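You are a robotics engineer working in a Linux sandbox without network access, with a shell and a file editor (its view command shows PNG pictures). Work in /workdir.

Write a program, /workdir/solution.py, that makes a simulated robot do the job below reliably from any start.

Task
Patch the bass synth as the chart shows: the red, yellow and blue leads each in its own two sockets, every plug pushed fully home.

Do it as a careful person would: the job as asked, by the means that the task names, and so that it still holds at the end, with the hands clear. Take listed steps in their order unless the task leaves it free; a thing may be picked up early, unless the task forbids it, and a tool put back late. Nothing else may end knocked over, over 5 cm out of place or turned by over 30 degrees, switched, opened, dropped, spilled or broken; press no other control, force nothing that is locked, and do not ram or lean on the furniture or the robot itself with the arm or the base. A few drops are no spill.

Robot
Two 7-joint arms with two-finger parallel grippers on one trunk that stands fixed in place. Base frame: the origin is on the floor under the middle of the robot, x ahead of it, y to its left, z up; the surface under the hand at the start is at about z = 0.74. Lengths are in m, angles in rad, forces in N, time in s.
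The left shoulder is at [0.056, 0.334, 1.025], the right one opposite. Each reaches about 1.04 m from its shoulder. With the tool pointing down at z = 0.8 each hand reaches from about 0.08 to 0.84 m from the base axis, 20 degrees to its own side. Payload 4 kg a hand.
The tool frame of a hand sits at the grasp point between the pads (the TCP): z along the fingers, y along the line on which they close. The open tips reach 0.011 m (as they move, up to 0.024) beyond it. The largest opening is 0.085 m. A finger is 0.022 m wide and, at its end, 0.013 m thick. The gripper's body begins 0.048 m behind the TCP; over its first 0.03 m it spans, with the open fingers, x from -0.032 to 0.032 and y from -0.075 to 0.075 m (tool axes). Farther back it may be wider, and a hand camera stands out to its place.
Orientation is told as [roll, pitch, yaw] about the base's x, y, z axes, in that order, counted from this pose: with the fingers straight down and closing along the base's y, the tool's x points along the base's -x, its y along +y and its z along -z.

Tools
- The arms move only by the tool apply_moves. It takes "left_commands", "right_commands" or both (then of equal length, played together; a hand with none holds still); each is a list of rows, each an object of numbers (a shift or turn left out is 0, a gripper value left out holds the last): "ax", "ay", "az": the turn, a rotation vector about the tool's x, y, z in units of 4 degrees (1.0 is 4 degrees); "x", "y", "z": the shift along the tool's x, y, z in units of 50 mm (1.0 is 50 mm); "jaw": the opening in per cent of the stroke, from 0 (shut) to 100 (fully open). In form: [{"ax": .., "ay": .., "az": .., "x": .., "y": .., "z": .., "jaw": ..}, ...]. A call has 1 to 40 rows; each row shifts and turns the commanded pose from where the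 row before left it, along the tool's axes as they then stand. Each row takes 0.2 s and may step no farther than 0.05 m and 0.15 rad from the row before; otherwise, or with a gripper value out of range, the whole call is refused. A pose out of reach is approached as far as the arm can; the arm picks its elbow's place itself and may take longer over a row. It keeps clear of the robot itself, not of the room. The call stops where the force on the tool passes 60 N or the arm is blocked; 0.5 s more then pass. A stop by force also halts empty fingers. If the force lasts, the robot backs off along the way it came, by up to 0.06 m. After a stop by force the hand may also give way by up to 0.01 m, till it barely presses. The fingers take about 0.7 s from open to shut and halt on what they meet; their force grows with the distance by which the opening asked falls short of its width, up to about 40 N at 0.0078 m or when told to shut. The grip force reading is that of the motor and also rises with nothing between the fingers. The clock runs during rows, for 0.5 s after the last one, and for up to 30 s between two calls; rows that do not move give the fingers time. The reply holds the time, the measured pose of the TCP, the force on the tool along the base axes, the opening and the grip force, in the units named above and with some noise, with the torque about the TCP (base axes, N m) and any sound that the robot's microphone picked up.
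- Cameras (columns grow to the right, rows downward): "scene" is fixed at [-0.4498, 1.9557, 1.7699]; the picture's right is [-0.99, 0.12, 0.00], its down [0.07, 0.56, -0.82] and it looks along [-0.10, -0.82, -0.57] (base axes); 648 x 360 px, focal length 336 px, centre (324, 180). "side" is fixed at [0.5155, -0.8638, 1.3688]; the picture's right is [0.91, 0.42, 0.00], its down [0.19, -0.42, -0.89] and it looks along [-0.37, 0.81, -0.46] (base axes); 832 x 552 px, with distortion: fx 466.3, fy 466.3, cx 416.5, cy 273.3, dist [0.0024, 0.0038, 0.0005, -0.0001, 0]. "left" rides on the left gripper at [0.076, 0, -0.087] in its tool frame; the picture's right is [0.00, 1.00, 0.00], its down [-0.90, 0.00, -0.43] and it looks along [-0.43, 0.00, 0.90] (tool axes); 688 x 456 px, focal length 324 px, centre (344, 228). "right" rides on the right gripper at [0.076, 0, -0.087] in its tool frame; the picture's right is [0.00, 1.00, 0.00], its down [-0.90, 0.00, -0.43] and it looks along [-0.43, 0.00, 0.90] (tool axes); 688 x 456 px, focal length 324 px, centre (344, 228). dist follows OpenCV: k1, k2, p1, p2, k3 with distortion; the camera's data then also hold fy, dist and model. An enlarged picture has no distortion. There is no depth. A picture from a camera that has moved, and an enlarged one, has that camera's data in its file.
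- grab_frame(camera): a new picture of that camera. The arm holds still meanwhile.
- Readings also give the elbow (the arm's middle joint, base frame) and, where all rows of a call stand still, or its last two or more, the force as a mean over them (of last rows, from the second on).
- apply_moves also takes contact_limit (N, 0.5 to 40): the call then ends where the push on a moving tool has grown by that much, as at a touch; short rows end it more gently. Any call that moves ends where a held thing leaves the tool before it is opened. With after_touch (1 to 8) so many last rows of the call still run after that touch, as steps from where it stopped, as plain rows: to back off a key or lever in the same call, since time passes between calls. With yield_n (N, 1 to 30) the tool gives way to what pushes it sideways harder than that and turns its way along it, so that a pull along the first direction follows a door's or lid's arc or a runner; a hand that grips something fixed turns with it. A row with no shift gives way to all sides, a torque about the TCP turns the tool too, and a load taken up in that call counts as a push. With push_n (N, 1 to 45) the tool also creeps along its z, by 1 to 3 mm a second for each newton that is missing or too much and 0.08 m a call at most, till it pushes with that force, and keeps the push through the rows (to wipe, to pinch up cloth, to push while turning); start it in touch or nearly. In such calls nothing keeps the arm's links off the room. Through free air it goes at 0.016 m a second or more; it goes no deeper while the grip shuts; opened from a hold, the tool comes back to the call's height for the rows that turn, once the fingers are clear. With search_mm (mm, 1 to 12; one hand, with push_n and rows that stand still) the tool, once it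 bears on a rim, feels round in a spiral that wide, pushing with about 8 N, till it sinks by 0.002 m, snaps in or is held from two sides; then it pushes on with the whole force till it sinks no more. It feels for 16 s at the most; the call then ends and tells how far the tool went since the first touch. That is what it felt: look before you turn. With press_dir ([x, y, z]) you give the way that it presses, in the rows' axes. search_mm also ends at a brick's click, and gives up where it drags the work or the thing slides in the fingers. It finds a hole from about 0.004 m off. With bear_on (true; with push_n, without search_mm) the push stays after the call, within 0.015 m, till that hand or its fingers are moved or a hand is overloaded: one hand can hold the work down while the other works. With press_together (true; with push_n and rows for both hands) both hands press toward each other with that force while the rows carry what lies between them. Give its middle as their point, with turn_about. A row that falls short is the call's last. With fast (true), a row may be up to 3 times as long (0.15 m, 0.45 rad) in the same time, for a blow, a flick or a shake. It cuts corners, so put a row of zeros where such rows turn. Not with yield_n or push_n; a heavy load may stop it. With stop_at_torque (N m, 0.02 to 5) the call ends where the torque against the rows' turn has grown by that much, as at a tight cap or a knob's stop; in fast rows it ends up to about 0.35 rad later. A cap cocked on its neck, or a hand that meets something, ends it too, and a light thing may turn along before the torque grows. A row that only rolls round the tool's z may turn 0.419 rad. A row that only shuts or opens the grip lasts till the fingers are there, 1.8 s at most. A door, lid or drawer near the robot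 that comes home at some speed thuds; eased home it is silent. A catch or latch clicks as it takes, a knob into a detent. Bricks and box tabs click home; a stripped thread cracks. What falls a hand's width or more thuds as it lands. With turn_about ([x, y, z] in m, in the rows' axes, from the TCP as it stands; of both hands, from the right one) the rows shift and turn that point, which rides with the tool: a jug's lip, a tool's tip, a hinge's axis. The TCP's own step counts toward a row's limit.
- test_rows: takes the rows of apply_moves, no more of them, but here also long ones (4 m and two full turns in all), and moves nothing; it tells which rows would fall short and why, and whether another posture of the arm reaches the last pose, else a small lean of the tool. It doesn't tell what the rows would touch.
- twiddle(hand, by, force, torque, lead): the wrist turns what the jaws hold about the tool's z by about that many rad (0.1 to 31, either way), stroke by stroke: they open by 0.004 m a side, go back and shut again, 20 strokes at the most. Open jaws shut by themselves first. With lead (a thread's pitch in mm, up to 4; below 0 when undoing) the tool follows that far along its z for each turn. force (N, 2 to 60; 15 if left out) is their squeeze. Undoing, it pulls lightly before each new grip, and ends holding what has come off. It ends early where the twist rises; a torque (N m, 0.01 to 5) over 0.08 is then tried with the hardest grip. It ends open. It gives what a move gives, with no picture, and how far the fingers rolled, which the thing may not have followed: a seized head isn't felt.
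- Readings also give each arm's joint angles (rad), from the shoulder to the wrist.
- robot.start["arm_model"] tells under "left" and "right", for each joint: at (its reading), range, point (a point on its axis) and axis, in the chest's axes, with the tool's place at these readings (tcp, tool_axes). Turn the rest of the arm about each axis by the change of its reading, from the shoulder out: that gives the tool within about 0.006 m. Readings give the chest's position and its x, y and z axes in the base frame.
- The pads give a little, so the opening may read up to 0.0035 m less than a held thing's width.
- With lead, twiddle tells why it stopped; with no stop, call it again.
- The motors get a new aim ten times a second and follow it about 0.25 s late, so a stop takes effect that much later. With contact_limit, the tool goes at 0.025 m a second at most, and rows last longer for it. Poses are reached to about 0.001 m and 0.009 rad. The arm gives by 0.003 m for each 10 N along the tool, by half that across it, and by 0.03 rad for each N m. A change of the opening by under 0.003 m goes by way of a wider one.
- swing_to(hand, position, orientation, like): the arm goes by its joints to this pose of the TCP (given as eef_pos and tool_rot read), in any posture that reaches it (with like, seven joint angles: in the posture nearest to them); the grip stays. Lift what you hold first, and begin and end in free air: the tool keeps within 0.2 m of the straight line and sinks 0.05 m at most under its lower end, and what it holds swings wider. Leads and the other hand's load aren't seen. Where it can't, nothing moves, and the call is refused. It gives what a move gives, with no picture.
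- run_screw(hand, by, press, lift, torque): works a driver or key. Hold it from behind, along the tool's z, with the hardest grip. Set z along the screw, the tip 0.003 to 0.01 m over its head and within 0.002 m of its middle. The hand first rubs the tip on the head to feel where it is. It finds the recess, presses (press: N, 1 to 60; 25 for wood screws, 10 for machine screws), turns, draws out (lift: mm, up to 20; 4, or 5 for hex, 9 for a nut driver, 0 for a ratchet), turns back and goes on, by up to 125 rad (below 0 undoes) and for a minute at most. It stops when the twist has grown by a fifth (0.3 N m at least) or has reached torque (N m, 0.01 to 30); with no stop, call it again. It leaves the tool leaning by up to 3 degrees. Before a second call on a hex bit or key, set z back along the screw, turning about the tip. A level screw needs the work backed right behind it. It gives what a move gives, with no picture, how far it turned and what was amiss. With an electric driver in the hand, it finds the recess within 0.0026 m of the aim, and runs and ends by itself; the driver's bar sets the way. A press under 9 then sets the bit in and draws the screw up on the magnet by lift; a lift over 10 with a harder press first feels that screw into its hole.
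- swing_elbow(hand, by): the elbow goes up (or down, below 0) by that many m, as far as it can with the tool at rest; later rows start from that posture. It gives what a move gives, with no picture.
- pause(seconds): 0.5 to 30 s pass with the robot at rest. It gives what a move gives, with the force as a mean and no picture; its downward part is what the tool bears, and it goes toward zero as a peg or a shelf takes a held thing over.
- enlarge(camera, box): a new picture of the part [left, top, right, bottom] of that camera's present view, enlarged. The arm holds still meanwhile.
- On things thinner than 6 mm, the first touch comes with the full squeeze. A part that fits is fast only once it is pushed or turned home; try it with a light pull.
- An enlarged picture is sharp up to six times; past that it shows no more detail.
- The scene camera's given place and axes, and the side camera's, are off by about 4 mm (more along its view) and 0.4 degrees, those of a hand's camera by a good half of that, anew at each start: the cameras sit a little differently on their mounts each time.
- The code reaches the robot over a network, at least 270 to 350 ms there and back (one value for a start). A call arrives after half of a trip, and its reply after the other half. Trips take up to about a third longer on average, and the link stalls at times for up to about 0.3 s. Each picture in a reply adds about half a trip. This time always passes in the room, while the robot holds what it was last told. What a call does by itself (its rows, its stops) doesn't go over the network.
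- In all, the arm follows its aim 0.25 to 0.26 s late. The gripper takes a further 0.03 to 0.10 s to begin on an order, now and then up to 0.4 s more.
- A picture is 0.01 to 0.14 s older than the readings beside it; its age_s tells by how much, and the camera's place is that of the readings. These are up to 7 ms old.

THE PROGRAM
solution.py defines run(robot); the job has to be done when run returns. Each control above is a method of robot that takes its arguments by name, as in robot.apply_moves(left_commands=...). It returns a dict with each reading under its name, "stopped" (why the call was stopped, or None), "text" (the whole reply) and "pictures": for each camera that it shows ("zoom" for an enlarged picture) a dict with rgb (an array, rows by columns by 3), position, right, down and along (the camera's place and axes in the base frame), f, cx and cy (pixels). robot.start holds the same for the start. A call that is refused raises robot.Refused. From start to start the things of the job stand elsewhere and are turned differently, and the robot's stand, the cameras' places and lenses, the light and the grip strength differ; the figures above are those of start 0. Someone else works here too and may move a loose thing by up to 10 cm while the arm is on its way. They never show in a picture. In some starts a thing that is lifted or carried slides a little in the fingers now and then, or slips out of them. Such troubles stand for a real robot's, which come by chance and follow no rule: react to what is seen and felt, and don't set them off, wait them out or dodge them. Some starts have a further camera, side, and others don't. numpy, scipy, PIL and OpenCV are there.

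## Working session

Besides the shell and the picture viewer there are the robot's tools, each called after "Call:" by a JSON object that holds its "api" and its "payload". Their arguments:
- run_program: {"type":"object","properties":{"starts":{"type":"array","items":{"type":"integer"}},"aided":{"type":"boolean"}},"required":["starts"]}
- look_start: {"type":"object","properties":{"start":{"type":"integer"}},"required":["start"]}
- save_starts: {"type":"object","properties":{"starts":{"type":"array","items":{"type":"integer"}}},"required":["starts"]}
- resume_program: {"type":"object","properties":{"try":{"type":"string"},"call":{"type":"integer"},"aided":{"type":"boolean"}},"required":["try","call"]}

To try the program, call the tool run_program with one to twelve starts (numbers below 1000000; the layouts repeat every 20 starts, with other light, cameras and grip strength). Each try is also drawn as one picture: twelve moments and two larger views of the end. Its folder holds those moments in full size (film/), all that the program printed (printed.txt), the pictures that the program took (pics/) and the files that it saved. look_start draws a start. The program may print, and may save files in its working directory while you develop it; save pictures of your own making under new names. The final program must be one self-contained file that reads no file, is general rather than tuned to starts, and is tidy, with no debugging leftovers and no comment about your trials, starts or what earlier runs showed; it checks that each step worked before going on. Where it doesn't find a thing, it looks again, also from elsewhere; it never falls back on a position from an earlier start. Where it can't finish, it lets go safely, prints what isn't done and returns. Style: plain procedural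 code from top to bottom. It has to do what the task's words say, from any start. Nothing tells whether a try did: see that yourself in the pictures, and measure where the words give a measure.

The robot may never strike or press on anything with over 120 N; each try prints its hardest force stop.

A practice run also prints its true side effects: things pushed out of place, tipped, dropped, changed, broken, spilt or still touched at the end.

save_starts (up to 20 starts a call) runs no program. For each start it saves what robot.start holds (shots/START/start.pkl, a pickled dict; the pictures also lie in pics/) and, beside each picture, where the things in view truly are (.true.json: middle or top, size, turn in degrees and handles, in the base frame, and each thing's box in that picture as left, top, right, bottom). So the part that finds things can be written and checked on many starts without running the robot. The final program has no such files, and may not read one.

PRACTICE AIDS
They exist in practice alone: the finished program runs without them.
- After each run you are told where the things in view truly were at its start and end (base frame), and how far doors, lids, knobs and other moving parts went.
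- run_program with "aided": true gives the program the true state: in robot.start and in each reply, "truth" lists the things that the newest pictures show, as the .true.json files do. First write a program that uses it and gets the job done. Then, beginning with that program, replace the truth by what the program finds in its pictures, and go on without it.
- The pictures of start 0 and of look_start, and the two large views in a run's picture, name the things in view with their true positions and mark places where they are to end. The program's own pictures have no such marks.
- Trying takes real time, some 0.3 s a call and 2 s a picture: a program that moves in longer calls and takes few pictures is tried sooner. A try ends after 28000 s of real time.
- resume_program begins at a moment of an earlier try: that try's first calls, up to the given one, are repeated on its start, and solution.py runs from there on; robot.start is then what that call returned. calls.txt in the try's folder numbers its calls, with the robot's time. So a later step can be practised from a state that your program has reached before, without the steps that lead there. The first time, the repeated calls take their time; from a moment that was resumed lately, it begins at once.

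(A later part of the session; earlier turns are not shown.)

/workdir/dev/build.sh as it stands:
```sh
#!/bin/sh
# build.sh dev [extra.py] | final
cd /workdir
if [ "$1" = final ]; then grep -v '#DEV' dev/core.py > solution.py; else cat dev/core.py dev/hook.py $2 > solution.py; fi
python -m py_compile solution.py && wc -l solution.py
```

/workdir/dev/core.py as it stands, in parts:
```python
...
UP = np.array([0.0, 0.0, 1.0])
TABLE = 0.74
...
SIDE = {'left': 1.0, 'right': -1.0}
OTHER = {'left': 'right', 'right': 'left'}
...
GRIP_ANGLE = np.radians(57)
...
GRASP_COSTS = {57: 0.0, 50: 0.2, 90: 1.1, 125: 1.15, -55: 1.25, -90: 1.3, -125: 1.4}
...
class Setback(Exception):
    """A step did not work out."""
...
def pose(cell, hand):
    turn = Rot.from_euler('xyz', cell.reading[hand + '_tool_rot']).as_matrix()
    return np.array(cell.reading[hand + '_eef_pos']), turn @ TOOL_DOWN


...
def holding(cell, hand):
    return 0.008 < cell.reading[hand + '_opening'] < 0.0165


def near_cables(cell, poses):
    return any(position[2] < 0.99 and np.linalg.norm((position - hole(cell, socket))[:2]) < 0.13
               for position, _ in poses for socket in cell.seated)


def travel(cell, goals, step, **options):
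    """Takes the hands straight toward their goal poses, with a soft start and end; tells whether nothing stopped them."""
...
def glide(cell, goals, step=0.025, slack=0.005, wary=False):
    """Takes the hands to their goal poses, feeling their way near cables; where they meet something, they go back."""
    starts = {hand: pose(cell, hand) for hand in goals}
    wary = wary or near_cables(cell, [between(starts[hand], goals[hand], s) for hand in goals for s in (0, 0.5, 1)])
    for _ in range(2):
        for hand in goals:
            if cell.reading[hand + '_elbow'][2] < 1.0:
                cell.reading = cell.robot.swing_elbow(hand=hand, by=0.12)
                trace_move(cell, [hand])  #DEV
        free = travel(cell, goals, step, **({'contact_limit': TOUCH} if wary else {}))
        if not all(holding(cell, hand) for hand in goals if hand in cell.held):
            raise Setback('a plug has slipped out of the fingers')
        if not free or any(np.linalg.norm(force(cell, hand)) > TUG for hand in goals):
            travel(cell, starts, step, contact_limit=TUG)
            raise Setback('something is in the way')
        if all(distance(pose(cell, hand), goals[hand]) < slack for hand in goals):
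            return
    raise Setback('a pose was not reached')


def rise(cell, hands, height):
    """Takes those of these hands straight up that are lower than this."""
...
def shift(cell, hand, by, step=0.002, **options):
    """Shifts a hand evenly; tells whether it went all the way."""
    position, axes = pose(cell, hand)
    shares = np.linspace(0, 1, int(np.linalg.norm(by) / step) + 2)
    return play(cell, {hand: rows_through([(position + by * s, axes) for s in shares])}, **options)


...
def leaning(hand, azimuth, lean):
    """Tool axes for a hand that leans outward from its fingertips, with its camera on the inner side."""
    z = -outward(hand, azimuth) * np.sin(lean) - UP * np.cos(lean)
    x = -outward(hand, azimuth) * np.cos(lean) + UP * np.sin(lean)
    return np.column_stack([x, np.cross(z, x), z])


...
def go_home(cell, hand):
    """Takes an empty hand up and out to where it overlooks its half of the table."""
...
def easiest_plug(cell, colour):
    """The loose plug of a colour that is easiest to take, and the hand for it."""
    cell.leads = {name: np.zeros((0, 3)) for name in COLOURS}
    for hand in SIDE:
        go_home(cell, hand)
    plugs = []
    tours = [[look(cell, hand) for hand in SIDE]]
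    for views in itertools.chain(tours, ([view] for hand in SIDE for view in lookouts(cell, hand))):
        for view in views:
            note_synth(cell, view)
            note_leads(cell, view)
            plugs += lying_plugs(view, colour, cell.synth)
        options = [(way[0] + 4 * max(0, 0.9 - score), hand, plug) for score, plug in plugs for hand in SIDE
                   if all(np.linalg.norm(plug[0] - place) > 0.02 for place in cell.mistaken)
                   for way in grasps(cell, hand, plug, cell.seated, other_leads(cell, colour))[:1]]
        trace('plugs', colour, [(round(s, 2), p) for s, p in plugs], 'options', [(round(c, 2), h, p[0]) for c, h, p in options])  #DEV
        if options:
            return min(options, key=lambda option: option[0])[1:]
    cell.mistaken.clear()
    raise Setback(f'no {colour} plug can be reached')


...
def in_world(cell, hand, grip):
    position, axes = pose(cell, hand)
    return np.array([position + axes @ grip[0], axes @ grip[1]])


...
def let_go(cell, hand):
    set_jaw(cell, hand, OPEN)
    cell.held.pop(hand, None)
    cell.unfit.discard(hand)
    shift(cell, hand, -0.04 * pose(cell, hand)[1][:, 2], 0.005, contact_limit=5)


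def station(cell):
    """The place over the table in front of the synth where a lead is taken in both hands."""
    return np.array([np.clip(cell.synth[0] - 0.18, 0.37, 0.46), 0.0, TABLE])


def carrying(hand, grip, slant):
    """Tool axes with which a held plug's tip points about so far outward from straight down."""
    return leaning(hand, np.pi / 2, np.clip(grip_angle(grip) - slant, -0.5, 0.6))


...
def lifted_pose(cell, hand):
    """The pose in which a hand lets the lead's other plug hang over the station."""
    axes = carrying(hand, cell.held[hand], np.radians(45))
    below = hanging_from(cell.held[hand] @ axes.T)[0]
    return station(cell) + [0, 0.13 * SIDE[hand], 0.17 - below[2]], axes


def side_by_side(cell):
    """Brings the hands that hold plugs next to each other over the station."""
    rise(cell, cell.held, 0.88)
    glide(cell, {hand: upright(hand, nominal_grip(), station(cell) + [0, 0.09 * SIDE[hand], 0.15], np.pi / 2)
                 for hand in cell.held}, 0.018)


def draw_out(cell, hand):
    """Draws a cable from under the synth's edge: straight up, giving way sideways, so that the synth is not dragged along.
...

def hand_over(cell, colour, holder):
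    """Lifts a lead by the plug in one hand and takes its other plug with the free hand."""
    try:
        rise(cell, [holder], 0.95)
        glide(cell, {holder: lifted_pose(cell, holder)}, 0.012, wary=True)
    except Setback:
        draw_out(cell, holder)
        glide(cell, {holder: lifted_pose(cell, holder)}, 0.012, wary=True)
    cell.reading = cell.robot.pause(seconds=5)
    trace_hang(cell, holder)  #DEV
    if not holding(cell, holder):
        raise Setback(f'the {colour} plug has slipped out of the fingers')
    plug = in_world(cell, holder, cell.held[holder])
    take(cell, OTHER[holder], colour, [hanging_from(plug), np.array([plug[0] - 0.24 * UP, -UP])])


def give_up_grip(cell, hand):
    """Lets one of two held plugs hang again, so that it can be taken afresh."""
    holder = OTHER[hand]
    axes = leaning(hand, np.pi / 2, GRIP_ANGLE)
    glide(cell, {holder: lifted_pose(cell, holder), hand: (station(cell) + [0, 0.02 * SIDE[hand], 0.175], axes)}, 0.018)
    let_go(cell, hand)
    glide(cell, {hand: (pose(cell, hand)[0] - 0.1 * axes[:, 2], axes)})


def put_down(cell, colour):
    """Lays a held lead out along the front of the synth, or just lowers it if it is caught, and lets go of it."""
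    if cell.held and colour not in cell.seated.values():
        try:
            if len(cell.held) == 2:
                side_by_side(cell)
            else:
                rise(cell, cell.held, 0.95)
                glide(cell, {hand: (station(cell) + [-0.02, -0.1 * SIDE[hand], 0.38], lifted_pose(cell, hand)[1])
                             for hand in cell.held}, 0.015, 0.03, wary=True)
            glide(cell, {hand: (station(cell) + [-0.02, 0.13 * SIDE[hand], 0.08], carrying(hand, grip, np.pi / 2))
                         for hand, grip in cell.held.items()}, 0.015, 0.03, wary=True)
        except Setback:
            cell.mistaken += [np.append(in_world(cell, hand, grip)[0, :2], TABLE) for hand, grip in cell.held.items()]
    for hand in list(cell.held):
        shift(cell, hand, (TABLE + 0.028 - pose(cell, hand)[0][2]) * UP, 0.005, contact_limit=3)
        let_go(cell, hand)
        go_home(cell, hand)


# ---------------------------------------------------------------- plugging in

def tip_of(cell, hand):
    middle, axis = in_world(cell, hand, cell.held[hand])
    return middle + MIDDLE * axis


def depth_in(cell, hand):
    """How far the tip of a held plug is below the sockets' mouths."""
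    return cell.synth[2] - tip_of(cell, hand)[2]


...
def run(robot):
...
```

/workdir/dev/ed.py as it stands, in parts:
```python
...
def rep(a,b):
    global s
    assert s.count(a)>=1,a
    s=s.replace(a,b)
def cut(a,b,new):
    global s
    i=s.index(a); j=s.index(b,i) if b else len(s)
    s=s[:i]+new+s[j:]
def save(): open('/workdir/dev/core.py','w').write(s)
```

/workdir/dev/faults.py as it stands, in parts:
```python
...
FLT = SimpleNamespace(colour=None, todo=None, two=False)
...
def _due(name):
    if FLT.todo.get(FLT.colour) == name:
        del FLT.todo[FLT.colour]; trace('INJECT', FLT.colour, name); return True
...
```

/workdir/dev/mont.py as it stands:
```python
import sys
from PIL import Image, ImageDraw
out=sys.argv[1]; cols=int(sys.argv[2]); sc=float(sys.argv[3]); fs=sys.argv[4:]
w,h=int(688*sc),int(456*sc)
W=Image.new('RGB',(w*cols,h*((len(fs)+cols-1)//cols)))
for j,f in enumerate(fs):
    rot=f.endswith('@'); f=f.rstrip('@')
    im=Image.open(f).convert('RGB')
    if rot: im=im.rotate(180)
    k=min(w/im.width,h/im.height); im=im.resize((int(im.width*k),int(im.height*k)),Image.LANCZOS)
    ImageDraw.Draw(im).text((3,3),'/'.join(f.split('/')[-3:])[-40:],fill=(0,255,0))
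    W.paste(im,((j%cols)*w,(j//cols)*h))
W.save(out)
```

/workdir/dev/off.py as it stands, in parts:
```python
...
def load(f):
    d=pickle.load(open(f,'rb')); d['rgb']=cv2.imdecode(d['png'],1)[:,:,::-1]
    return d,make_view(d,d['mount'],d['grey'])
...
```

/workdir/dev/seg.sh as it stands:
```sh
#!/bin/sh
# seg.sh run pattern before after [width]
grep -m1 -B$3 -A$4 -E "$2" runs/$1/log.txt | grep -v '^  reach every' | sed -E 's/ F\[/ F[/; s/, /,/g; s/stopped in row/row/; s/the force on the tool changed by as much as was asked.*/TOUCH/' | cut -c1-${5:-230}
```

View /tmp/v/m.png

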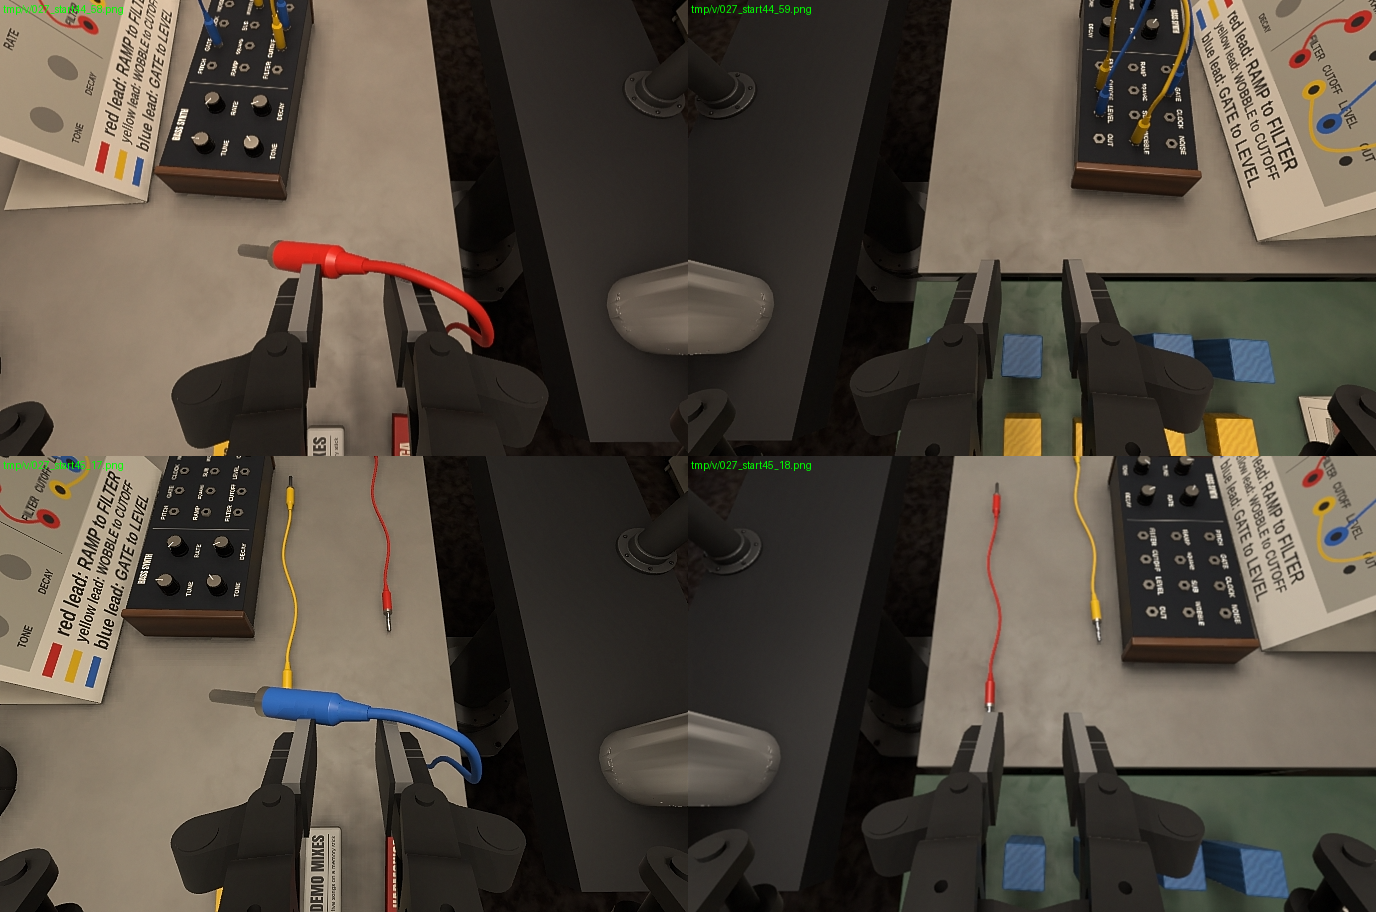

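```bash
cd /workdir; grep -m1 -A2 'INJECT blue put2' runs/027_start45/log.txt | cut -c150-600; grep -A400 -m1 'SETBACK blue a pose was not' runs/027_start45/log.txt | grep -E '^==|SETBACK|^plugs|FIT sight|STOP|heard|hang' | sed -E 's/, /,/g; s/stopped in row/row/; s/the force on the tool changed by as much as was asked.*/TOUCH/' | cut -c1-250 | head -70
```

```text
952] F[0.2, 0.6, 0.1] o0.0129 q[-0.9, 1.4, -1.7, 2.0, 0.8, 0.7, 0.7] e1.12 
444] F[1.0, -0.1, 0.1] o0.0129 q[0.0, 0.9, -1.0, 1.8, 0.9, 1.3, 0.2] e1.30 STOP stopped in row 24 (left hand): the arm was blocked (arm near the other arm); the commanded pose is now the mea stops so far: 1
SETBACK blue a pose was not reached
== step #114 t=292 blue held (left) unfit (left) seated () doubtful ()
SETBACK blue a pose was not reached
~322.2 #123 shift<put_down<recover L [0.4194,0.1353,0.7696] F[0.8,-0.3,0.5] o0.0128 q[1.2,1.0,0.7,1.7,-0.2,1.0,0.9] e1.26 STOP row 5 (left hand): TOUCH
== step #129 t=346 blue held () unfit () seated () doubtful ()
plugs blue ((1.000,[[0.4121,0.1469,0.7464],[0.5589,-0.8131,-0.1629]]),(1.000,[[0.4855,0.2413,0.7464],[-0.1647,-0.9652,-0.2029]]),(0.930,[[0.4121,0.1458,0.7464],[0.5766,-0.8139,0.0708]]),(0.720,[[0.5645,-0.454,0.7464],[-0.8729,0.1471,0.4652]])) option
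 FIT sight 1.000 [[0.4853,0.2416,0.7487],[-0.192,-0.9786,-0.0743]] d [-0.2,0.3,2.4] deg 7.578 TRUE err [-0.2,0.8,0.8] tilt 85.737 87
~368.2 #144 shift<close_on<take L [0.4887,0.2551,0.7721] F[0.0,1.6,0.5] o0.0239 q[-0.9,1.5,-1.5,1.8,1.1,1.2,1.0] e1.06 STOP row 5 (left hand): TOUCH
 FIT sight 1.000 [[0.484,0.241,0.748],[-0.1756,-0.9814,-0.0779]] d [-1.3,-0.6,-0.7] deg 0.978 TRUE err [-0.3,0.2,0.0] tilt 85.530 87
~387.0 #158 shift<close_on<take L [0.4883,0.2544,0.7717] F[-0.1,0.2,0.6] o0.0239 q[-0.9,1.5,-1.5,1.8,1.1,1.1,1.0] e1.06 STOP row 5 (left hand): TOUCH
 FIT sight 1.000 [[0.484,0.2412,0.7486],[-0.1712,-0.9816,-0.0851]] d [0.0,0.3,0.6] deg 0.478 TRUE err [-0.2,0.5,0.5] tilt 85.120 87
~405.5 #172 shift<close_on<take L [0.4852,0.2537,0.7721] F[-0.4,-0.2,1.4] o0.0239 q[-0.9,1.5,-1.5,1.8,1.1,1.1,0.9] e1.07 STOP row 4 (left hand): TOUCH
 FIT sight 1.000 [[0.4828,0.2415,0.7482],[-0.1457,-0.9874,-0.0621]] d [-2.7,0.2,1.8] deg 8.251 TRUE err [-0.1,0.7,0.4] tilt 86.442 88
~424.4 #186 shift<close_on<take L [0.4838,0.2561,0.7698] F[0.3,0.8,0.5] o0.0239 q[-0.9,1.5,-1.5,1.8,1.1,1.1,1.0] e1.07 STOP row 5 (left hand): TOUCH
 FIT sight 1.000 [[0.4813,0.2419,0.748],[-0.1092,-0.9919,-0.0648]] d [-1.5,0.4,-0.2] deg 2.111 TRUE err [-0.1,0.0,0.1] tilt 86.286 87
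~443.1 #200 shift<close_on<take L [0.4831,0.256,0.7692] F[-1.0,0.3,0.1] o0.0239 q[-0.9,1.5,-1.4,1.8,1.1,1.0,0.9] e1.08 STOP row 6 (left hand): TOUCH
== step #202 t=446 blue held (left) unfit () seated () doubtful ()
 FIT sight 0.987 [[0.3944,0.2024,0.9106],[0.0179,-0.2013,-0.9794]] d [-44.8,-26.5,1.3] deg 11.661 TRUE err [0.6,-0.2,-0.1] tilt 11.661 15
== step #219 t=492 blue held (left,right) unfit () seated () doubtful ()
SETBACK blue something is in the way
== step #225 t=513 blue held (left,right) unfit () seated () doubtful ()
SETBACK blue something is in the way
== step #231 t=532 blue held (left,right) unfit () seated () doubtful ()
SETBACK blue something is in the way
~560.2 #237 shift<put_down<recover L [0.4192,0.1281,0.8179] F[0.5,-2.7,-0.7] o0.0134 q[0.7,0.8,-0.0,1.6,0.4,1.1,0.5] e1.32 STOP row 2 (left hand): TOUCH
~569.3 #240 travel<back_out<go_home L [0.4189,0.0964,0.9462] F[1.4,-1.4,-1.3] o0.0239 q[0.8,0.6,-0.1,1.4,0.4,1.5,0.6] e1.36 STOP row 6 (left hand): TOUCH
~594.0 #246 shift<put_down<recover R [0.4176,-0.1274,0.7731] F[-0.3,-0.5,0.5] o0.0124 q[-0.3,0.8,-0.7,2.1,0.4,0.3,0.9] e1.31 STOP row 11 (right hand): TOUCH
== step #252 t=612 blue held () unfit () seated () doubtful ()
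plugs blue ((1.000,[[0.4145,-0.1167,0.7464],[-0.1461,-0.9893,0.0042]]),(1.000,[[0.4145,-0.1163,0.7465],[-0.1454,-0.989,0.0264]]),(1.000,[[0.4216,0.1305,0.7464],[0.4046,-0.8969,-0.1783]]),(0.940,[[0.4203,0.1353,0.7465],[0.4038,-0.9114,-0.0796]]),(0.94
 FIT sight 1.000 [[0.4135,-0.1139,0.7488],[-0.1567,-0.977,0.1444]] d [-1.0,2.8,2.4] deg 8.094 TRUE err [0.4,-0.6,-0.3] tilt 81.698 99
~637.5 #267 shift<close_on<take R [0.4146,-0.1011,0.7658] F[-0.9,-1.1,0.9] o0.0239 q[0.5,1.2,-0.7,1.3,0.9,1.6,-0.0] e1.18 STOP row 7 (right hand): TOUCH
== step #269 t=640 blue held (right) unfit () seated () doubtful ()
 FIT sight None
 FIT sight None
SETBACK blue the blue plug could not be taken
== step #286 t=693 blue held (right) unfit () seated () doubtful ()
 FIT sight None
 FIT sight None
SETBACK blue the blue plug could not be taken
== step #302 t=724 blue held (right) unfit () seated () doubtful ()
 FIT sight None
 FIT sight None
SETBACK blue the blue plug could not be taken
~790.8 #320 shift<put_down<recover R [0.4159,-0.1301,0.7675] F[-1.4,-1.1,0.4] o0.0125 q[0.4,1.0,-0.5,1.7,0.8,1.2,0.2] e1.27 STOP row 11 (right hand): TOUCH
== step #326 t=811 blue held () unfit () seated () doubtful ()
plugs blue ((1.000,[[0.4195,-0.1441,0.7464],[-0.6691,-0.7385,-0.0831]]),(0.990,[[0.3907,0.0784,0.7465],[0.9283,0.3718,-0.0036]]),(0.980,[[0.3903,0.0945,0.7464],[0.9626,-0.2279,0.1465]]),(0.980,[[0.3906,0.0944,0.7464],[0.955,-0.2479,0.163]]),(0.980,[[
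 FIT sight 1.000 [[0.4184,-0.1437,0.7469],[-0.7283,-0.6851,-0.0144]] d [-1.1,0.4,0.5] deg 6.035 TRUE err [-0.1,-0.7,-0.3] tilt 89.177 90
== step #342 t=838 blue held (right) unfit () seated () doubtful ()
 FIT sight 0.676 [[0.4301,-0.064,0.9426],[-0.1744,-0.8491,-0.4986]] d [-6.9,-29.6,33.8] deg 60.094 TRUE err [28.8,-37.1,-38.8] tilt 60.094 87
SETBACK blue the blue plug is out of reach
== step #362 t=880 blue held (right) unfit () seated () doubtful ()
 FIT sight None
 FIT sight None
SETBACK blue the blue plug could not be taken
== step #378 t=910 blue held (right) unfit () seated () doubtful ()
 FIT sight None
 FIT sight None
SETBACK blue the blue plug could not be taken
== step #401 t=985 blue held () unfit () seated () doubtful ()
plugs blue ((1.000,[[0.4239,-0.1289,0.7464],[-0.3328,-0.936,-0.1146]]),(0.810,[[0.3124,0.0614,0.7464],[-0.7455,-0.6561,-0.1174]]),(0.810,[[0.3124,0.0614,0.7464],[-0.7444,-0.6568,-0.12]]),(1.000,[[0.329,0.0721,0.7465],[0.8984,0.4337,-0.0697]]),(1.000,
 FIT sight 1.000 [[0.4226,-0.1285,0.7469],[-0.3731,-0.9277,-0.0099]] d [-1.3,0.4,0.5] deg 6.447 TRUE err [0.7,-0.5,-0.2] tilt 89.430 90
~1011.9 #416 shift<close_on<take R [0.4279,-0.1189,0.7661] F[0.2,-0.2,0.5] o0.0235 q[0.3,1.2,-0.9,1.4,0.9,1.6,-0.1] e1.19 STOP row 7 (right hand): TOUCH
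== step #418 t=1014 blue held (right) unfit () seated () doubtful ()
 FIT sight None
 FIT sight None
SETBACK blue the blue plug could not be taken
== step #435 t=1059 blue held (right) unfit () seated () doubtful ()
 FIT sight None
```

```bash
cd /workdir; sh dev/seg.sh 027_start45 '== step #269' 0 24 260; sh dev/seg.sh 027_start45 '== step #219' 0 18 330; grep -n -i 'def trace_hang' -A12 dev/hook.py
```

```text
== step #269 t=640 blue held (right) unfit () seated () doubtful ()
~648.4 #270 travel<glide<glide R [0.4157,-0.1003,0.9518] F[0.0,0.5,-1.1] o0.0125 q[0.5,0.9,-0.6,1.2,0.7,1.9,0.2] e1.30  stops so far: 1
~658.3 #271 travel<glide<glide R [0.4391,-0.1301,1.1563] F[-0.3,0.7,0.5] o0.0125 q[-0.4,0.4,-1.0,1.3,0.1,1.5,0.9] e1.42  stops so far: 1
~665.2 #273 set_jaw<take<hand_over L [0.4205,0.3616,1.0376] F[0.1,0.8,0.5] o0.0239 q[-1.3,1.3,-1.9,1.7,0.5,1.5,1.0] e1.15  stops so far: 1
~668.8 #275 travel<glide<glide L [0.3889,0.1287,0.9541] F[0.1,-0.2,-0.4] o0.0239 q[-1.0,1.3,-1.7,2.2,0.8,0.6,0.7] e1.13  stops so far: 1
[v063 left sight_plug]
~671.2 #277 travel<glide<glide L [0.4885,0.1295,0.9543] F[0.4,-0.4,0.6] o0.0239 q[-0.9,1.4,-1.7,1.8,0.7,0.8,0.8] e1.10  stops so far: 1
[v064 left sight_plug]
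 FIT sight None
~675.4 #280 travel<glide<glide L [0.4892,0.0444,0.9392] F[1.0,-0.9,0.4] o0.0239 q[-0.7,1.4,-1.6,1.9,0.8,0.6,0.7] e1.12  stops so far: 1
[v065 left sight_plug]
~678.1 #282 travel<glide<glide L [0.3892,0.0423,0.9384] F[-0.5,-0.5,0.6] o0.0239 q[-0.7,1.2,-1.5,2.2,0.9,0.3,0.5] e1.19  stops so far: 1
[v066 left sight_plug]
 FIT sight None
SETBACK blue the blue plug could not be taken
~690.3 #284 travel<back_out<go_home L [0.3886,0.0754,1.0006] F[0.2,0.0,0.6] o0.0239 q[-0.9,1.2,-1.7,2.1,0.7,0.6,0.5] e1.18  stops so far: 1
~693.4 #285 travel<glide<glide L [0.4208,0.3619,1.0357] F[0.5,-1.0,0.0] o0.0239 q[-1.3,1.3,-2.0,1.7,0.6,1.5,1.0] e1.14  stops so far: 1
[v067 right <genexpr>]
== step #286 t=693 blue held (right) unfit () seated () doubtful ()
~696.4 #287 travel<glide<glide R [0.4381,-0.1299,1.157] F[-0.6,0.2,0.1] o0.0125 q[-0.4,0.4,-1.0,1.3,0.1,1.5,1.0] e1.42  stops so far: 1
~703.3 #289 set_jaw<take<hand_over L [0.4207,0.362,1.0358] F[0.1,0.2,0.2] o0.0239 q[-1.3,1.3,-2.0,1.7,0.6,1.5,1.0] e1.14  stops so far: 1
~707.0 #291 travel<glide<glide L [0.3902,0.1282,0.9555] F[-0.4,0.3,-0.3] o0.0239 q[-1.0,1.4,-1.7,2.2,0.8,0.7,0.6] e1.12  stops so far: 1
== step #219 t=492 blue held (left,right) unfit () seated () doubtful ()
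~497.7 #220 travel<glide<glide L [0.4397,0.1055,0.9545] F[0.3,-0.7,0.1] o0.0133 q[-0.8,0.8,-1.0,2.0,-0.6,0.6,2.0] e1.32 R [0.4377,-0.1054,0.9514] F[0.2,1.0,0.0] o0.0124 q[-0.9,1.1,-1.4,2.0,0.2,0.5,1.2] e1.22  stops so far: 1
[v053 right measure_grip]
 FIT grip 0.896 [[0.4383,-0.0892,0.9393],[0.0053,-0.0583,-0.9983]] d [0.6,-0.8,0.7] deg 0.266 TRUE err [1.4,-0.0,0.3] tilt 3.358 3 theta 60.467 slid -1.624 g 19.352 y 0.571
~502.3 #222 travel<glide<glide R [0.4371,-0.1294,1.1517] F[-0.9,6.2,-12.2] o0.0124 q[-0.5,0.4,-1.3,1.3,0.2,1.5,0.8] e1.41 L [0.4378,0.0175,0.92] F[1.1,-5.5,12.4] o0.0133 q[-0.5,0.9,-1.1,2.0,-0.6,0.3,2.0] e1.27  stops so far: 1
~511.5 #223 travel<glide<glide R [0.4406,-0.1049,0.9556] F[0.4,-1.7,0.1] o0.0124 q[-0.9,1.1,-1.4,2.0,0.2,0.5,1.2] e1.22 L [0.4414,0.1087,0.9498] F[0.3,-0.3,-1.1] o0.013 q[-0.8,0.8,-1.0,2.0,-0.6,0.6,2.0] e1.32  stops so far: 1
SETBACK blue something is in the way
~512.7 #224 travel<glide<glide L [0.4374,0.1052,0.9528] F[-0.3,0.5,-0.7] o0.013 q[-0.8,0.8,-1.0,2.0,-0.6,0.6,2.0] e1.32 R [0.4385,-0.1058,0.9522] F[-0.9,0.5,-0.2] o0.0124 q[-0.9,1.1,-1.4,2.0,0.2,0.5,1.2] e1.22  stops so far: 1
[v054 right <genexpr>]
== step #225 t=513 blue held (left,right) unfit () seated () doubtful ()
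~515.5 #226 travel<glide<glide L [0.4387,0.1061,0.9514] F[-0.3,-0.2,0.1] o0.013 q[-0.8,0.8,-1.0,2.0,-0.6,0.6,2.0] e1.32 R [0.4384,-0.1059,0.9523] F[0.0,0.2,-0.3] o0.0124 q[-0.9,1.1,-1.4,2.0,0.2,0.5,1.2] e1.22  stops so far: 1
[v055 right measure_grip]
 FIT grip 0.932 [[0.4392,-0.0906,0.9407],[0.0095,-0.8206,-0.5714]] d [0.3,-0.8,0.6] deg 51.579 TRUE err [0.3,1.7,-4.7] tilt 55.153 69 theta 112.046 slid -1.454 g 19.666 y 0.857
~520.3 #228 travel<glide<glide R [0.4353,-0.1264,1.191] F[-1.5,9.5,-18.0] o0.0124 q[-0.8,0.5,-1.6,1.4,0.1,1.4,0.9] e1.39 L [0.4382,0.0148,0.9232] F[1.6,-7.6,16.9] o0.0134 q[-0.5,0.9,-1.1,2.0,-0.7,0.4,2.0] e1.28  stops so far: 1
~530.9 #229 travel<glide<glide R [0.4439,-0.1091,0.9575] F[0.2,-0.9,0.0] o0.0124 q[-0.9,1.1,-1.4,2.0,0.2,0.5,1.2] e1.22 L [0.4383,0.1105,0.9446] F[-0.7,0.6,-0.7] o0.0134 q[-0.8,0.8,-1.0,2.0,-0.6,0.6,2.0] e1.32  stops so far: 1
SETBACK blue something is in the way
~532.2 #230 travel<glide<glide L [0.4391,0.1064,0.9532] F[-0.4,-0.1,-0.6] o0.0134 q[-0.8,0.8,-1.0,2.0,-0.6,0.6,2.0] e1.32 R [0.439,-0.1056,0.9531] F[0.6,-0.4,0.3] o0.0124 q[-0.9,1.1,-1.4,2.0,0.2,0.5,1.2] e1.22  stops so far: 1
[v056 right <genexpr>]
== step #231 t=532 blue held (left,right) unfit () seated () doubtful ()
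53:def trace_hang(cell, holder):
54-    if not HANG: return
55-    for k in range(6):
56-        cell.robot.grab_frame(camera='scene')
57-        a = in_world(cell, holder, cell.held[holder])
58-        trace('  hang', [(np.array(t['centre']) - a[0], t['tilt'], t['yaw']) for t in cell.robot.truth if t['name'] == 'patch plug' and t['centre'][2] > 0.76], a[1])
59-def trace_state(cell, colour):
60-    d = {k: v for k, v in vars(cell).items() if k not in ('robot', 'reading')}
61-    pickle.dump(d, open(f's{cell.robot.calls:03d}.pkl', 'wb'))
62-    trace(f'== step #{cell.robot.calls} t={cell.reading["time"]:.0f}', colour, 'held', list(cell.held), 'unfit', list(cell.unfit), 'seated', list(cell.seated), 'doubtful', list(cell.doubtful))
63-HANG = False
64-TIME_LIMIT = 1400
65-class _Spy:
```

```bash
cd /workdir; python dev/mont.py /tmp/v/m.png 2 1 runs/027_start45/film/06_491s.png runs/027_start45/film/07_690s.png runs/027_start45/film/08_903s.png runs/027_start45/film/09_1113s.png
```

```text
(no output)
```

View /tmp/v/m.png

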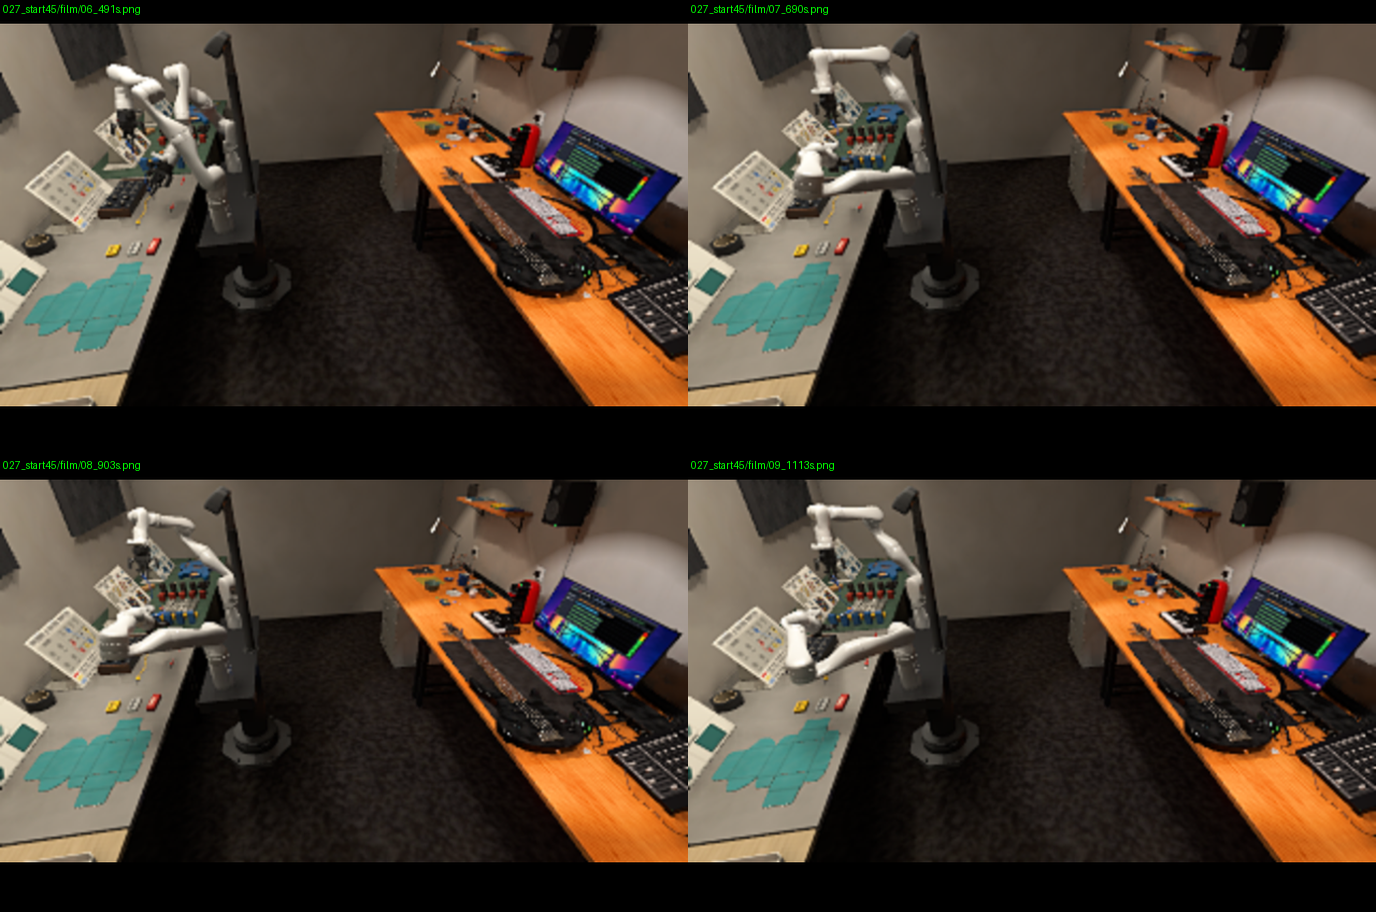

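```bash
cd /workdir; cat > dev/vs.py <<'EOF'
import sys,pickle,subprocess
r=sys.argv[1]; cols=sys.argv[2]; sc=sys.argv[3]; fs=[]
for k in sys.argv[4:]:
    d=pickle.load(open(f'/workdir/runs/{r}/v{int(k):03d}.pkl','rb')); f=f'/tmp/v/{r}_{k}.png'
    open(f,'wb').write(bytes(d['png'])); fs.append(f)
subprocess.run(['python','/workdir/dev/mont.py','/tmp/v/m.png',cols,sc]+fs)
EOF
python dev/vs.py 027_start45 3 0.7 50 52 53 55 58 63 64 65 66; sh dev/seg.sh 027_start45 '== step #202' 12 18 230
```

```text
 FIT sight 1.000 [[0.4813,0.2419,0.748],[-0.1092,-0.9919,-0.0648]] d [-1.5,0.4,-0.2] deg 2.111 TRUE err [-0.1,0.0,0.1] tilt 86.286 87
~435.5 #195 travel<glide<glide L [0.4892,0.3082,0.8607] F[-1.1,-0.2,0.3] o0.0239 q[-1.0,1.3,-1.6,1.7,0.9,1.3,1.0] e1.12  stops so far: 1
~437.2 #196 travel<glide<glide L [0.4846,0.2743,0.7991] F[0.7,-0.5,-0.1] o0.0239 q[-0.9,1.4,-1.5,1.8,1.0,1.1,1.0] e1.09  stops so far: 1
[v049 left close_on]
 FIT last look 1.000 [[0.4805,0.2418,0.7468],[-0.1105,-0.9925,-0.0516]] d [-0.8,-0.1,-1.1] deg 0.758 TRUE err [-0.9,-0.1,-0.8] tilt 87.040 87
~439.0 #198 travel<glide<glide L [0.484,0.269,0.7917] F[-0.3,0.5,-0.1] o0.0239 q[-0.9,1.4,-1.5,1.8,1.0,1.1,0.9] e1.09  stops so far: 1
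~441.1 #199 shift<close_on<take L [0.4814,0.2584,0.7757] F[0.0,0.4,0.4] o0.0239 q[-0.9,1.4,-1.4,1.8,1.1,1.0,0.9] e1.08  stops so far: 1
~443.1 #200 shift<close_on<take L [0.4831,0.256,0.7692] F[-1.0,0.3,0.1] o0.0239 q[-0.9,1.5,-1.4,1.8,1.1,1.0,0.9] e1.08 STOP row 6 (left hand): TOUCH
~444.1 #201 shift<close_on<take L [0.4815,0.2562,0.7692] F[-0.1,-1.2,0.5] o0.0239 q[-0.9,1.5,-1.4,1.8,1.1,1.0,0.9] e1.08  stops so far: 1
  short [1.1,-0.5,4.0]
~445.6 #202 set_jaw<close_on<take L [0.4822,0.2574,0.773] F[0.0,2.7,8.1] o0.0133 q[-0.9,1.5,-1.4,1.8,1.1,1.0,0.9] e1.08  stops so far: 1
== step #202 t=446 blue held (left) unfit () seated () doubtful ()
~453.8 #203 travel<glide<glide L [0.4811,0.2549,0.9466] F[-0.1,0.3,0.5] o0.0133 q[-0.9,1.2,-1.7,1.7,0.8,1.3,0.9] e1.18  stops so far: 1
~464.8 #204 travel<glide<glide L [0.4385,0.1318,1.1432] F[0.0,-0.1,-0.6] o0.0133 q[0.5,0.5,-0.6,1.0,0.6,2.0,0.7] e1.39  stops so far: 1
~471.6 #206 set_jaw<take<hand_over R [0.4195,-0.3617,1.038] F[-0.1,0.8,0.9] o0.0236 q[-1.3,1.3,-1.9,1.7,0.5,1.5,1.0] e1.16  stops so far: 1
~477.2 #208 travel<glide<glide R [0.3698,0.0687,0.9552] F[1.0,-0.2,0.2] o0.0236 q[0.4,0.5,-0.7,2.4,-0.5,-0.8,0.5] e1.40  stops so far: 1
[v050 right sight_plug]
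~479.8 #210 travel<glide<glide R [0.3129,0.1584,1.0026] F[-0.1,0.2,-0.4] o0.0236 q[0.7,0.4,-0.7,2.2,-1.0,-0.7,0.8] e1.42  stops so far: 1
[v051 right sight_plug]
 FIT sight 0.987 [[0.3944,0.2024,0.9106],[0.0179,-0.2013,-0.9794]] d [-44.8,-26.5,1.3] deg 11.661 TRUE err [0.6,-0.2,-0.1] tilt 11.661 15
~482.7 #213 travel<glide<glide R [0.3256,0.1344,0.9953] F[0.0,-1.0,0.2] o0.0236 q[0.8,0.3,-0.6,2.1,-1.4,-0.5,1.3] e1.42  stops so far: 1
~484.4 #214 travel<glide<glide R [0.3636,0.1692,0.9482] F[-0.4,0.2,-0.1] o0.0236 q[0.8,0.5,-0.6,2.1,-1.2,-0.6,1.2] e1.39  stops so far: 1
[v052 right close_on]
 FIT last look 1.000 [[0.3952,0.203,0.9092],[-0.0154,-0.258,-0.966]] d [0.7,0.6,-1.4] deg 3.846 TRUE err [1.0,-0.3,-1.4] tilt 14.981 15
~486.4 #216 travel<glide<glide R [0.3655,0.1769,0.943] F[0.7,0.1,0.4] o0.0236 q[0.8,0.5,-0.6,2.0,-1.2,-0.6,1.2] e1.39  stops so far: 1
~488.4 #217 shift<close_on<take R [0.3792,0.1872,0.9295] F[-0.2,-0.5,0.0] o0.0236 q[0.8,0.6,-0.5,2.0,-1.1,-0.6,1.2] e1.38  stops so far: 1
~490.3 #218 shift<close_on<take R [0.384,0.193,0.9242] F[0.6,0.0,-0.2] o0.0236 q[0.8,0.6,-0.5,2.0,-1.1,-0.6,1.2] e1.37  stops so far: 1
  short [-1.1901,0.2679,0.4863]
```

View /tmp/v/m.png

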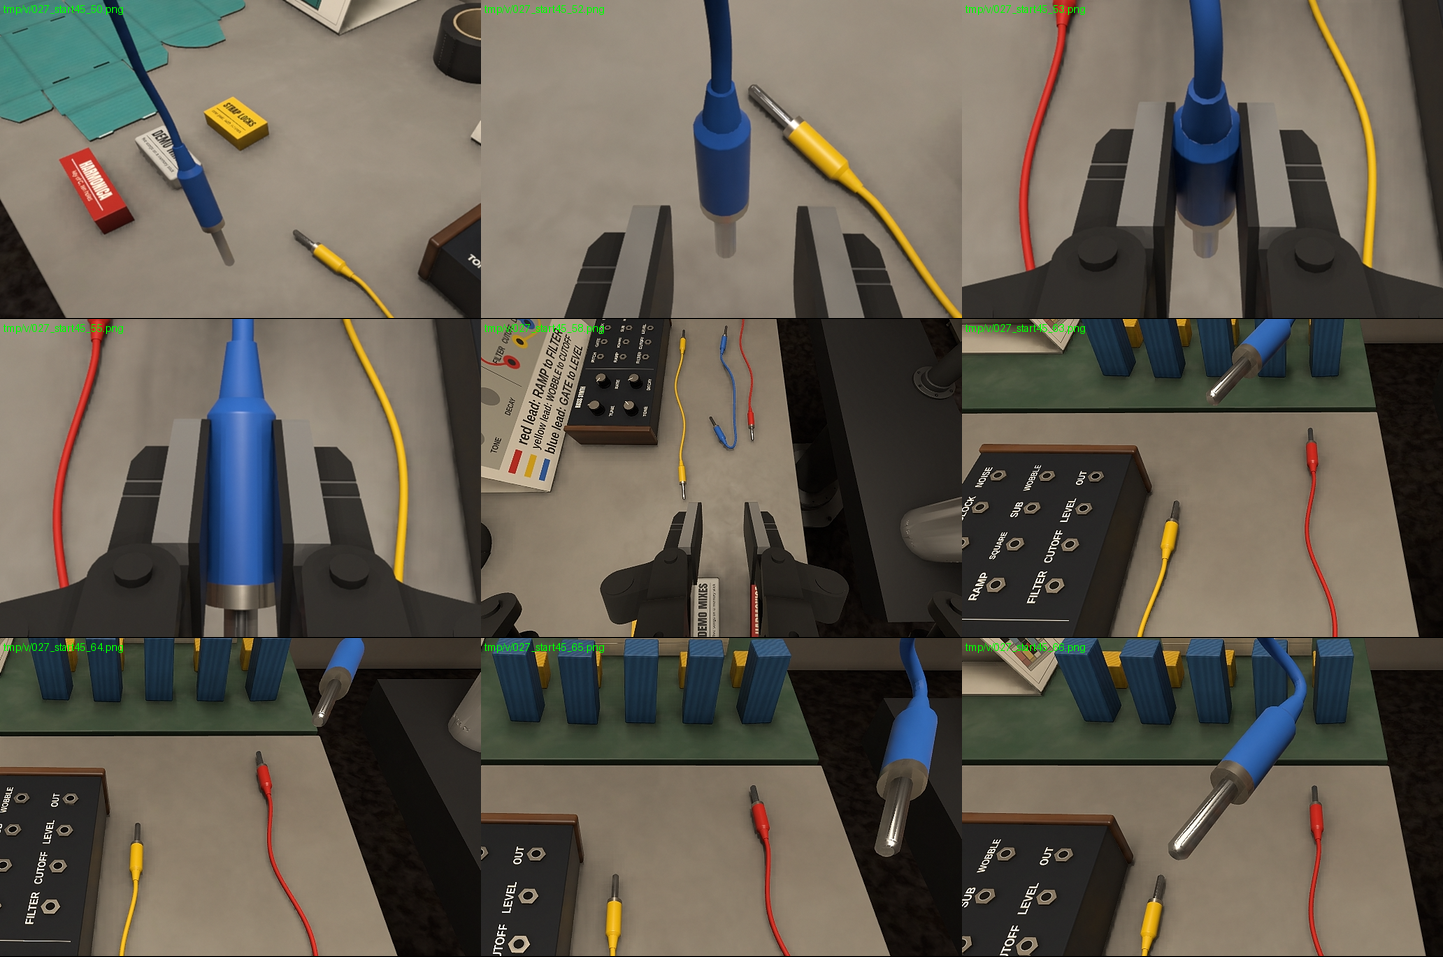

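```bash
cd /workdir; cp dev/core.py dev/core_v6.py; python - <<'EOF'
exec(open('dev/ed.py').read())
cut('def hand_over(cell, colour, holder):', '    cell.reading = cell.robot.pause(seconds=5)', '''def hand_over(cell, colour, holder):
    """Lifts a lead by the plug in one hand and takes its other plug with the free hand."""
    try:
        rise(cell, [holder], 0.95)
        glide(cell, {holder: lifted_pose(cell, holder)}, 0.012, 0.06, wary=True)
    except Setback:
        draw_out(cell, holder)
        glide(cell, {holder: lifted_pose(cell, holder)}, 0.012, 0.06, wary=True)
''')
cut('def give_up_grip(cell, hand):', '# ---------------------------------------------------------------- plugging in', '''def give_up_grip(cell, hand):
    """Lets one of two held plugs hang again, so that it can be taken afresh.

    The less the plug points down, the more slack its cable needs; drawn taut, it would kink.
    """
    holder = OTHER[hand]
    axes = leaning(hand, np.pi / 2, GRIP_ANGLE)
    askew = 1 + axes[2] @ cell.held[hand][1]
    position = station(cell) + [0, (0.02 + 0.02 * askew) * SIDE[hand], 0.175 + 0.08 * askew]
    travel(cell, {holder: lifted_pose(cell, holder), hand: (position, axes)}, 0.018, contact_limit=4)
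    let_go(cell, hand)
    glide(cell, {hand: (pose(cell, hand)[0] - 0.1 * axes[:, 2], axes)})


def lay_out(cell):
    """Lets a held lead hang from one hand and trails it out along the front of the synth."""
    if len(cell.held) == 2:
        side_by_side(cell)
        give_up_grip(cell, 'left')
        go_home(cell, 'left')
    for hand, grip in cell.held.items():
        rise(cell, [hand], 0.95)
        for aside, height, slant in ((-0.1, 0.38, 45), (0.13, 0.08, 90)):
            goal = station(cell) + [-0.02, aside * SIDE[hand], height], carrying(hand, grip, np.radians(slant))
            glide(cell, {hand: goal}, 0.015, 0.06, wary=True)


def put_down(cell, colour):
    """Lays a held lead out, or just lowers it if it is caught, and lets go; next time it is taken by its other plug."""
    if colour not in cell.seated.values():
        try:
            lay_out(cell)
        except Setback as setback:
            print(f'{colour} lead: {setback}')
    for hand in list(cell.held):
        shift(cell, hand, (TABLE + 0.028 - pose(cell, hand)[0][2]) * UP, 0.005, contact_limit=3)
        cell.mistaken.append(in_world(cell, hand, cell.held[hand])[0])
        let_go(cell, hand)
        go_home(cell, hand)


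''')
rep('if all(np.linalg.norm(plug[0] - place) > 0.02 for place in cell.mistaken)', 'if all(np.linalg.norm((plug[0] - place)[:2]) > 0.025 for place in cell.mistaken)')
save()
EOF
cat dev/ed.py; diff dev/core_v6.py dev/core.py | head -120
```

```text
s=open('/workdir/dev/core.py').read()
def rep(a,b):
    global s
    assert s.count(a)>=1,a
    s=s.replace(a,b)
def cut(a,b,new):
    global s
    i=s.index(a); j=s.index(b,i) if b else len(s)
    s=s[:i]+new+s[j:]
def save(): open('/workdir/dev/core.py','w').write(s)
812c812
<                    if all(np.linalg.norm(plug[0] - place) > 0.02 for place in cell.mistaken)
---
>                    if all(np.linalg.norm((plug[0] - place)[:2]) > 0.025 for place in cell.mistaken)
986c986
<         glide(cell, {holder: lifted_pose(cell, holder)}, 0.012, wary=True)
---
>         glide(cell, {holder: lifted_pose(cell, holder)}, 0.012, 0.06, wary=True)
989c989
<         glide(cell, {holder: lifted_pose(cell, holder)}, 0.012, wary=True)
---
>         glide(cell, {holder: lifted_pose(cell, holder)}, 0.012, 0.06, wary=True)
999c999,1002
<     """Lets one of two held plugs hang again, so that it can be taken afresh."""
---
>     """Lets one of two held plugs hang again, so that it can be taken afresh.
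> 
>     The less the plug points down, the more slack its cable needs; drawn taut, it would kink.
>     """
1002c1005,1007
<     glide(cell, {holder: lifted_pose(cell, holder), hand: (station(cell) + [0, 0.02 * SIDE[hand], 0.175], axes)}, 0.018)
---
>     askew = 1 + axes[2] @ cell.held[hand][1]
>     position = station(cell) + [0, (0.02 + 0.02 * askew) * SIDE[hand], 0.175 + 0.08 * askew]
>     travel(cell, {holder: lifted_pose(cell, holder), hand: (position, axes)}, 0.018, contact_limit=4)
1006a1012,1024
> def lay_out(cell):
>     """Lets a held lead hang from one hand and trails it out along the front of the synth."""
>     if len(cell.held) == 2:
>         side_by_side(cell)
>         give_up_grip(cell, 'left')
>         go_home(cell, 'left')
>     for hand, grip in cell.held.items():
>         rise(cell, [hand], 0.95)
>         for aside, height, slant in ((-0.1, 0.38, 45), (0.13, 0.08, 90)):
>             goal = station(cell) + [-0.02, aside * SIDE[hand], height], carrying(hand, grip, np.radians(slant))
>             glide(cell, {hand: goal}, 0.015, 0.06, wary=True)
> 
> 
1008,1009c1026,1027
<     """Lays a held lead out along the front of the synth, or just lowers it if it is caught, and lets go of it."""
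<     if cell.held and colour not in cell.seated.values():
---
>     """Lays a held lead out, or just lowers it if it is caught, and lets go; next time it is taken by its other plug."""
>     if colour not in cell.seated.values():
1011,1020c1029,1031
<             if len(cell.held) == 2:
<                 side_by_side(cell)
<             else:
<                 rise(cell, cell.held, 0.95)
<                 glide(cell, {hand: (station(cell) + [-0.02, -0.1 * SIDE[hand], 0.38], lifted_pose(cell, hand)[1])
<                              for hand in cell.held}, 0.015, 0.03, wary=True)
<             glide(cell, {hand: (station(cell) + [-0.02, 0.13 * SIDE[hand], 0.08], carrying(hand, grip, np.pi / 2))
<                          for hand, grip in cell.held.items()}, 0.015, 0.03, wary=True)
<         except Setback:
<             cell.mistaken += [np.append(in_world(cell, hand, grip)[0, :2], TABLE) for hand, grip in cell.held.items()]
---
>             lay_out(cell)
>         except Setback as setback:
>             print(f'{colour} lead: {setback}')
1022a1034
>         cell.mistaken.append(in_world(cell, hand, cell.held[hand])[0])
```

```bash
cd /workdir; python - <<'EOF'
exec(open('dev/ed.py').read())
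rep('''def near_cables(cell, poses):''', '''def check_hold(cell, hands):
    if not all(holding(cell, hand) for hand in hands if hand in cell.held):
        raise Setback('a plug has slipped out of the fingers')


def near_cables(cell, poses):''')
rep('''        if not all(holding(cell, hand) for hand in goals if hand in cell.held):
            raise Setback('a plug has slipped out of the fingers')
''', '''        check_hold(cell, goals)
''')
rep('''    if not holding(cell, holder):
        raise Setback(f'the {colour} plug has slipped out of the fingers')
    plug = in_world''', '''    check_hold(cell, [holder])
    plug = in_world''')
rep('''0.018, contact_limit=4)
    let_go(cell, hand)''', '''0.018, contact_limit=4)
    check_hold(cell, [holder])
    let_go(cell, hand)''')
save()
EOF
cat >> dev/faults.py <<'EOF'
_grasps = grasps
_COSTS = dict(GRASP_COSTS)
def grasps(cell, hand, plug, seated, leads):
    want = FLT.todo and FLT.todo.get(FLT.colour, '')
    GRASP_COSTS.clear(); GRASP_COSTS.update(_COSTS)
    if want and want.startswith('ang'):
        if cell.held: _due(want)
        else: GRASP_COSTS.clear(); GRASP_COSTS[int(want[3:])] = 0.0
    return _grasps(cell, hand, plug, seated, leads)
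EOF
cat > dev/ft.py <<'EOF'

FAULT_TABLE = """FAULTS = {4: '- ang-55 put2', 5: 'put2 ang125 -', 0: 'ang-90 put2 ang90', 1: 'ang-125 - put2', 8: 'ang-55 put1 -', 6: 'put2 lift sideL', 9: 'sideR first waiter', 10: 'wait2 second ang-55', 11: 'lift0 holder two'}"""
EOF
sed -i 's/^TIME_LIMIT = 1400/TIME_LIMIT = 1800/' dev/hook.py; sh dev/build.sh dev "dev/ft.py dev/faults.py"
```

```text
1532 solution.py
```

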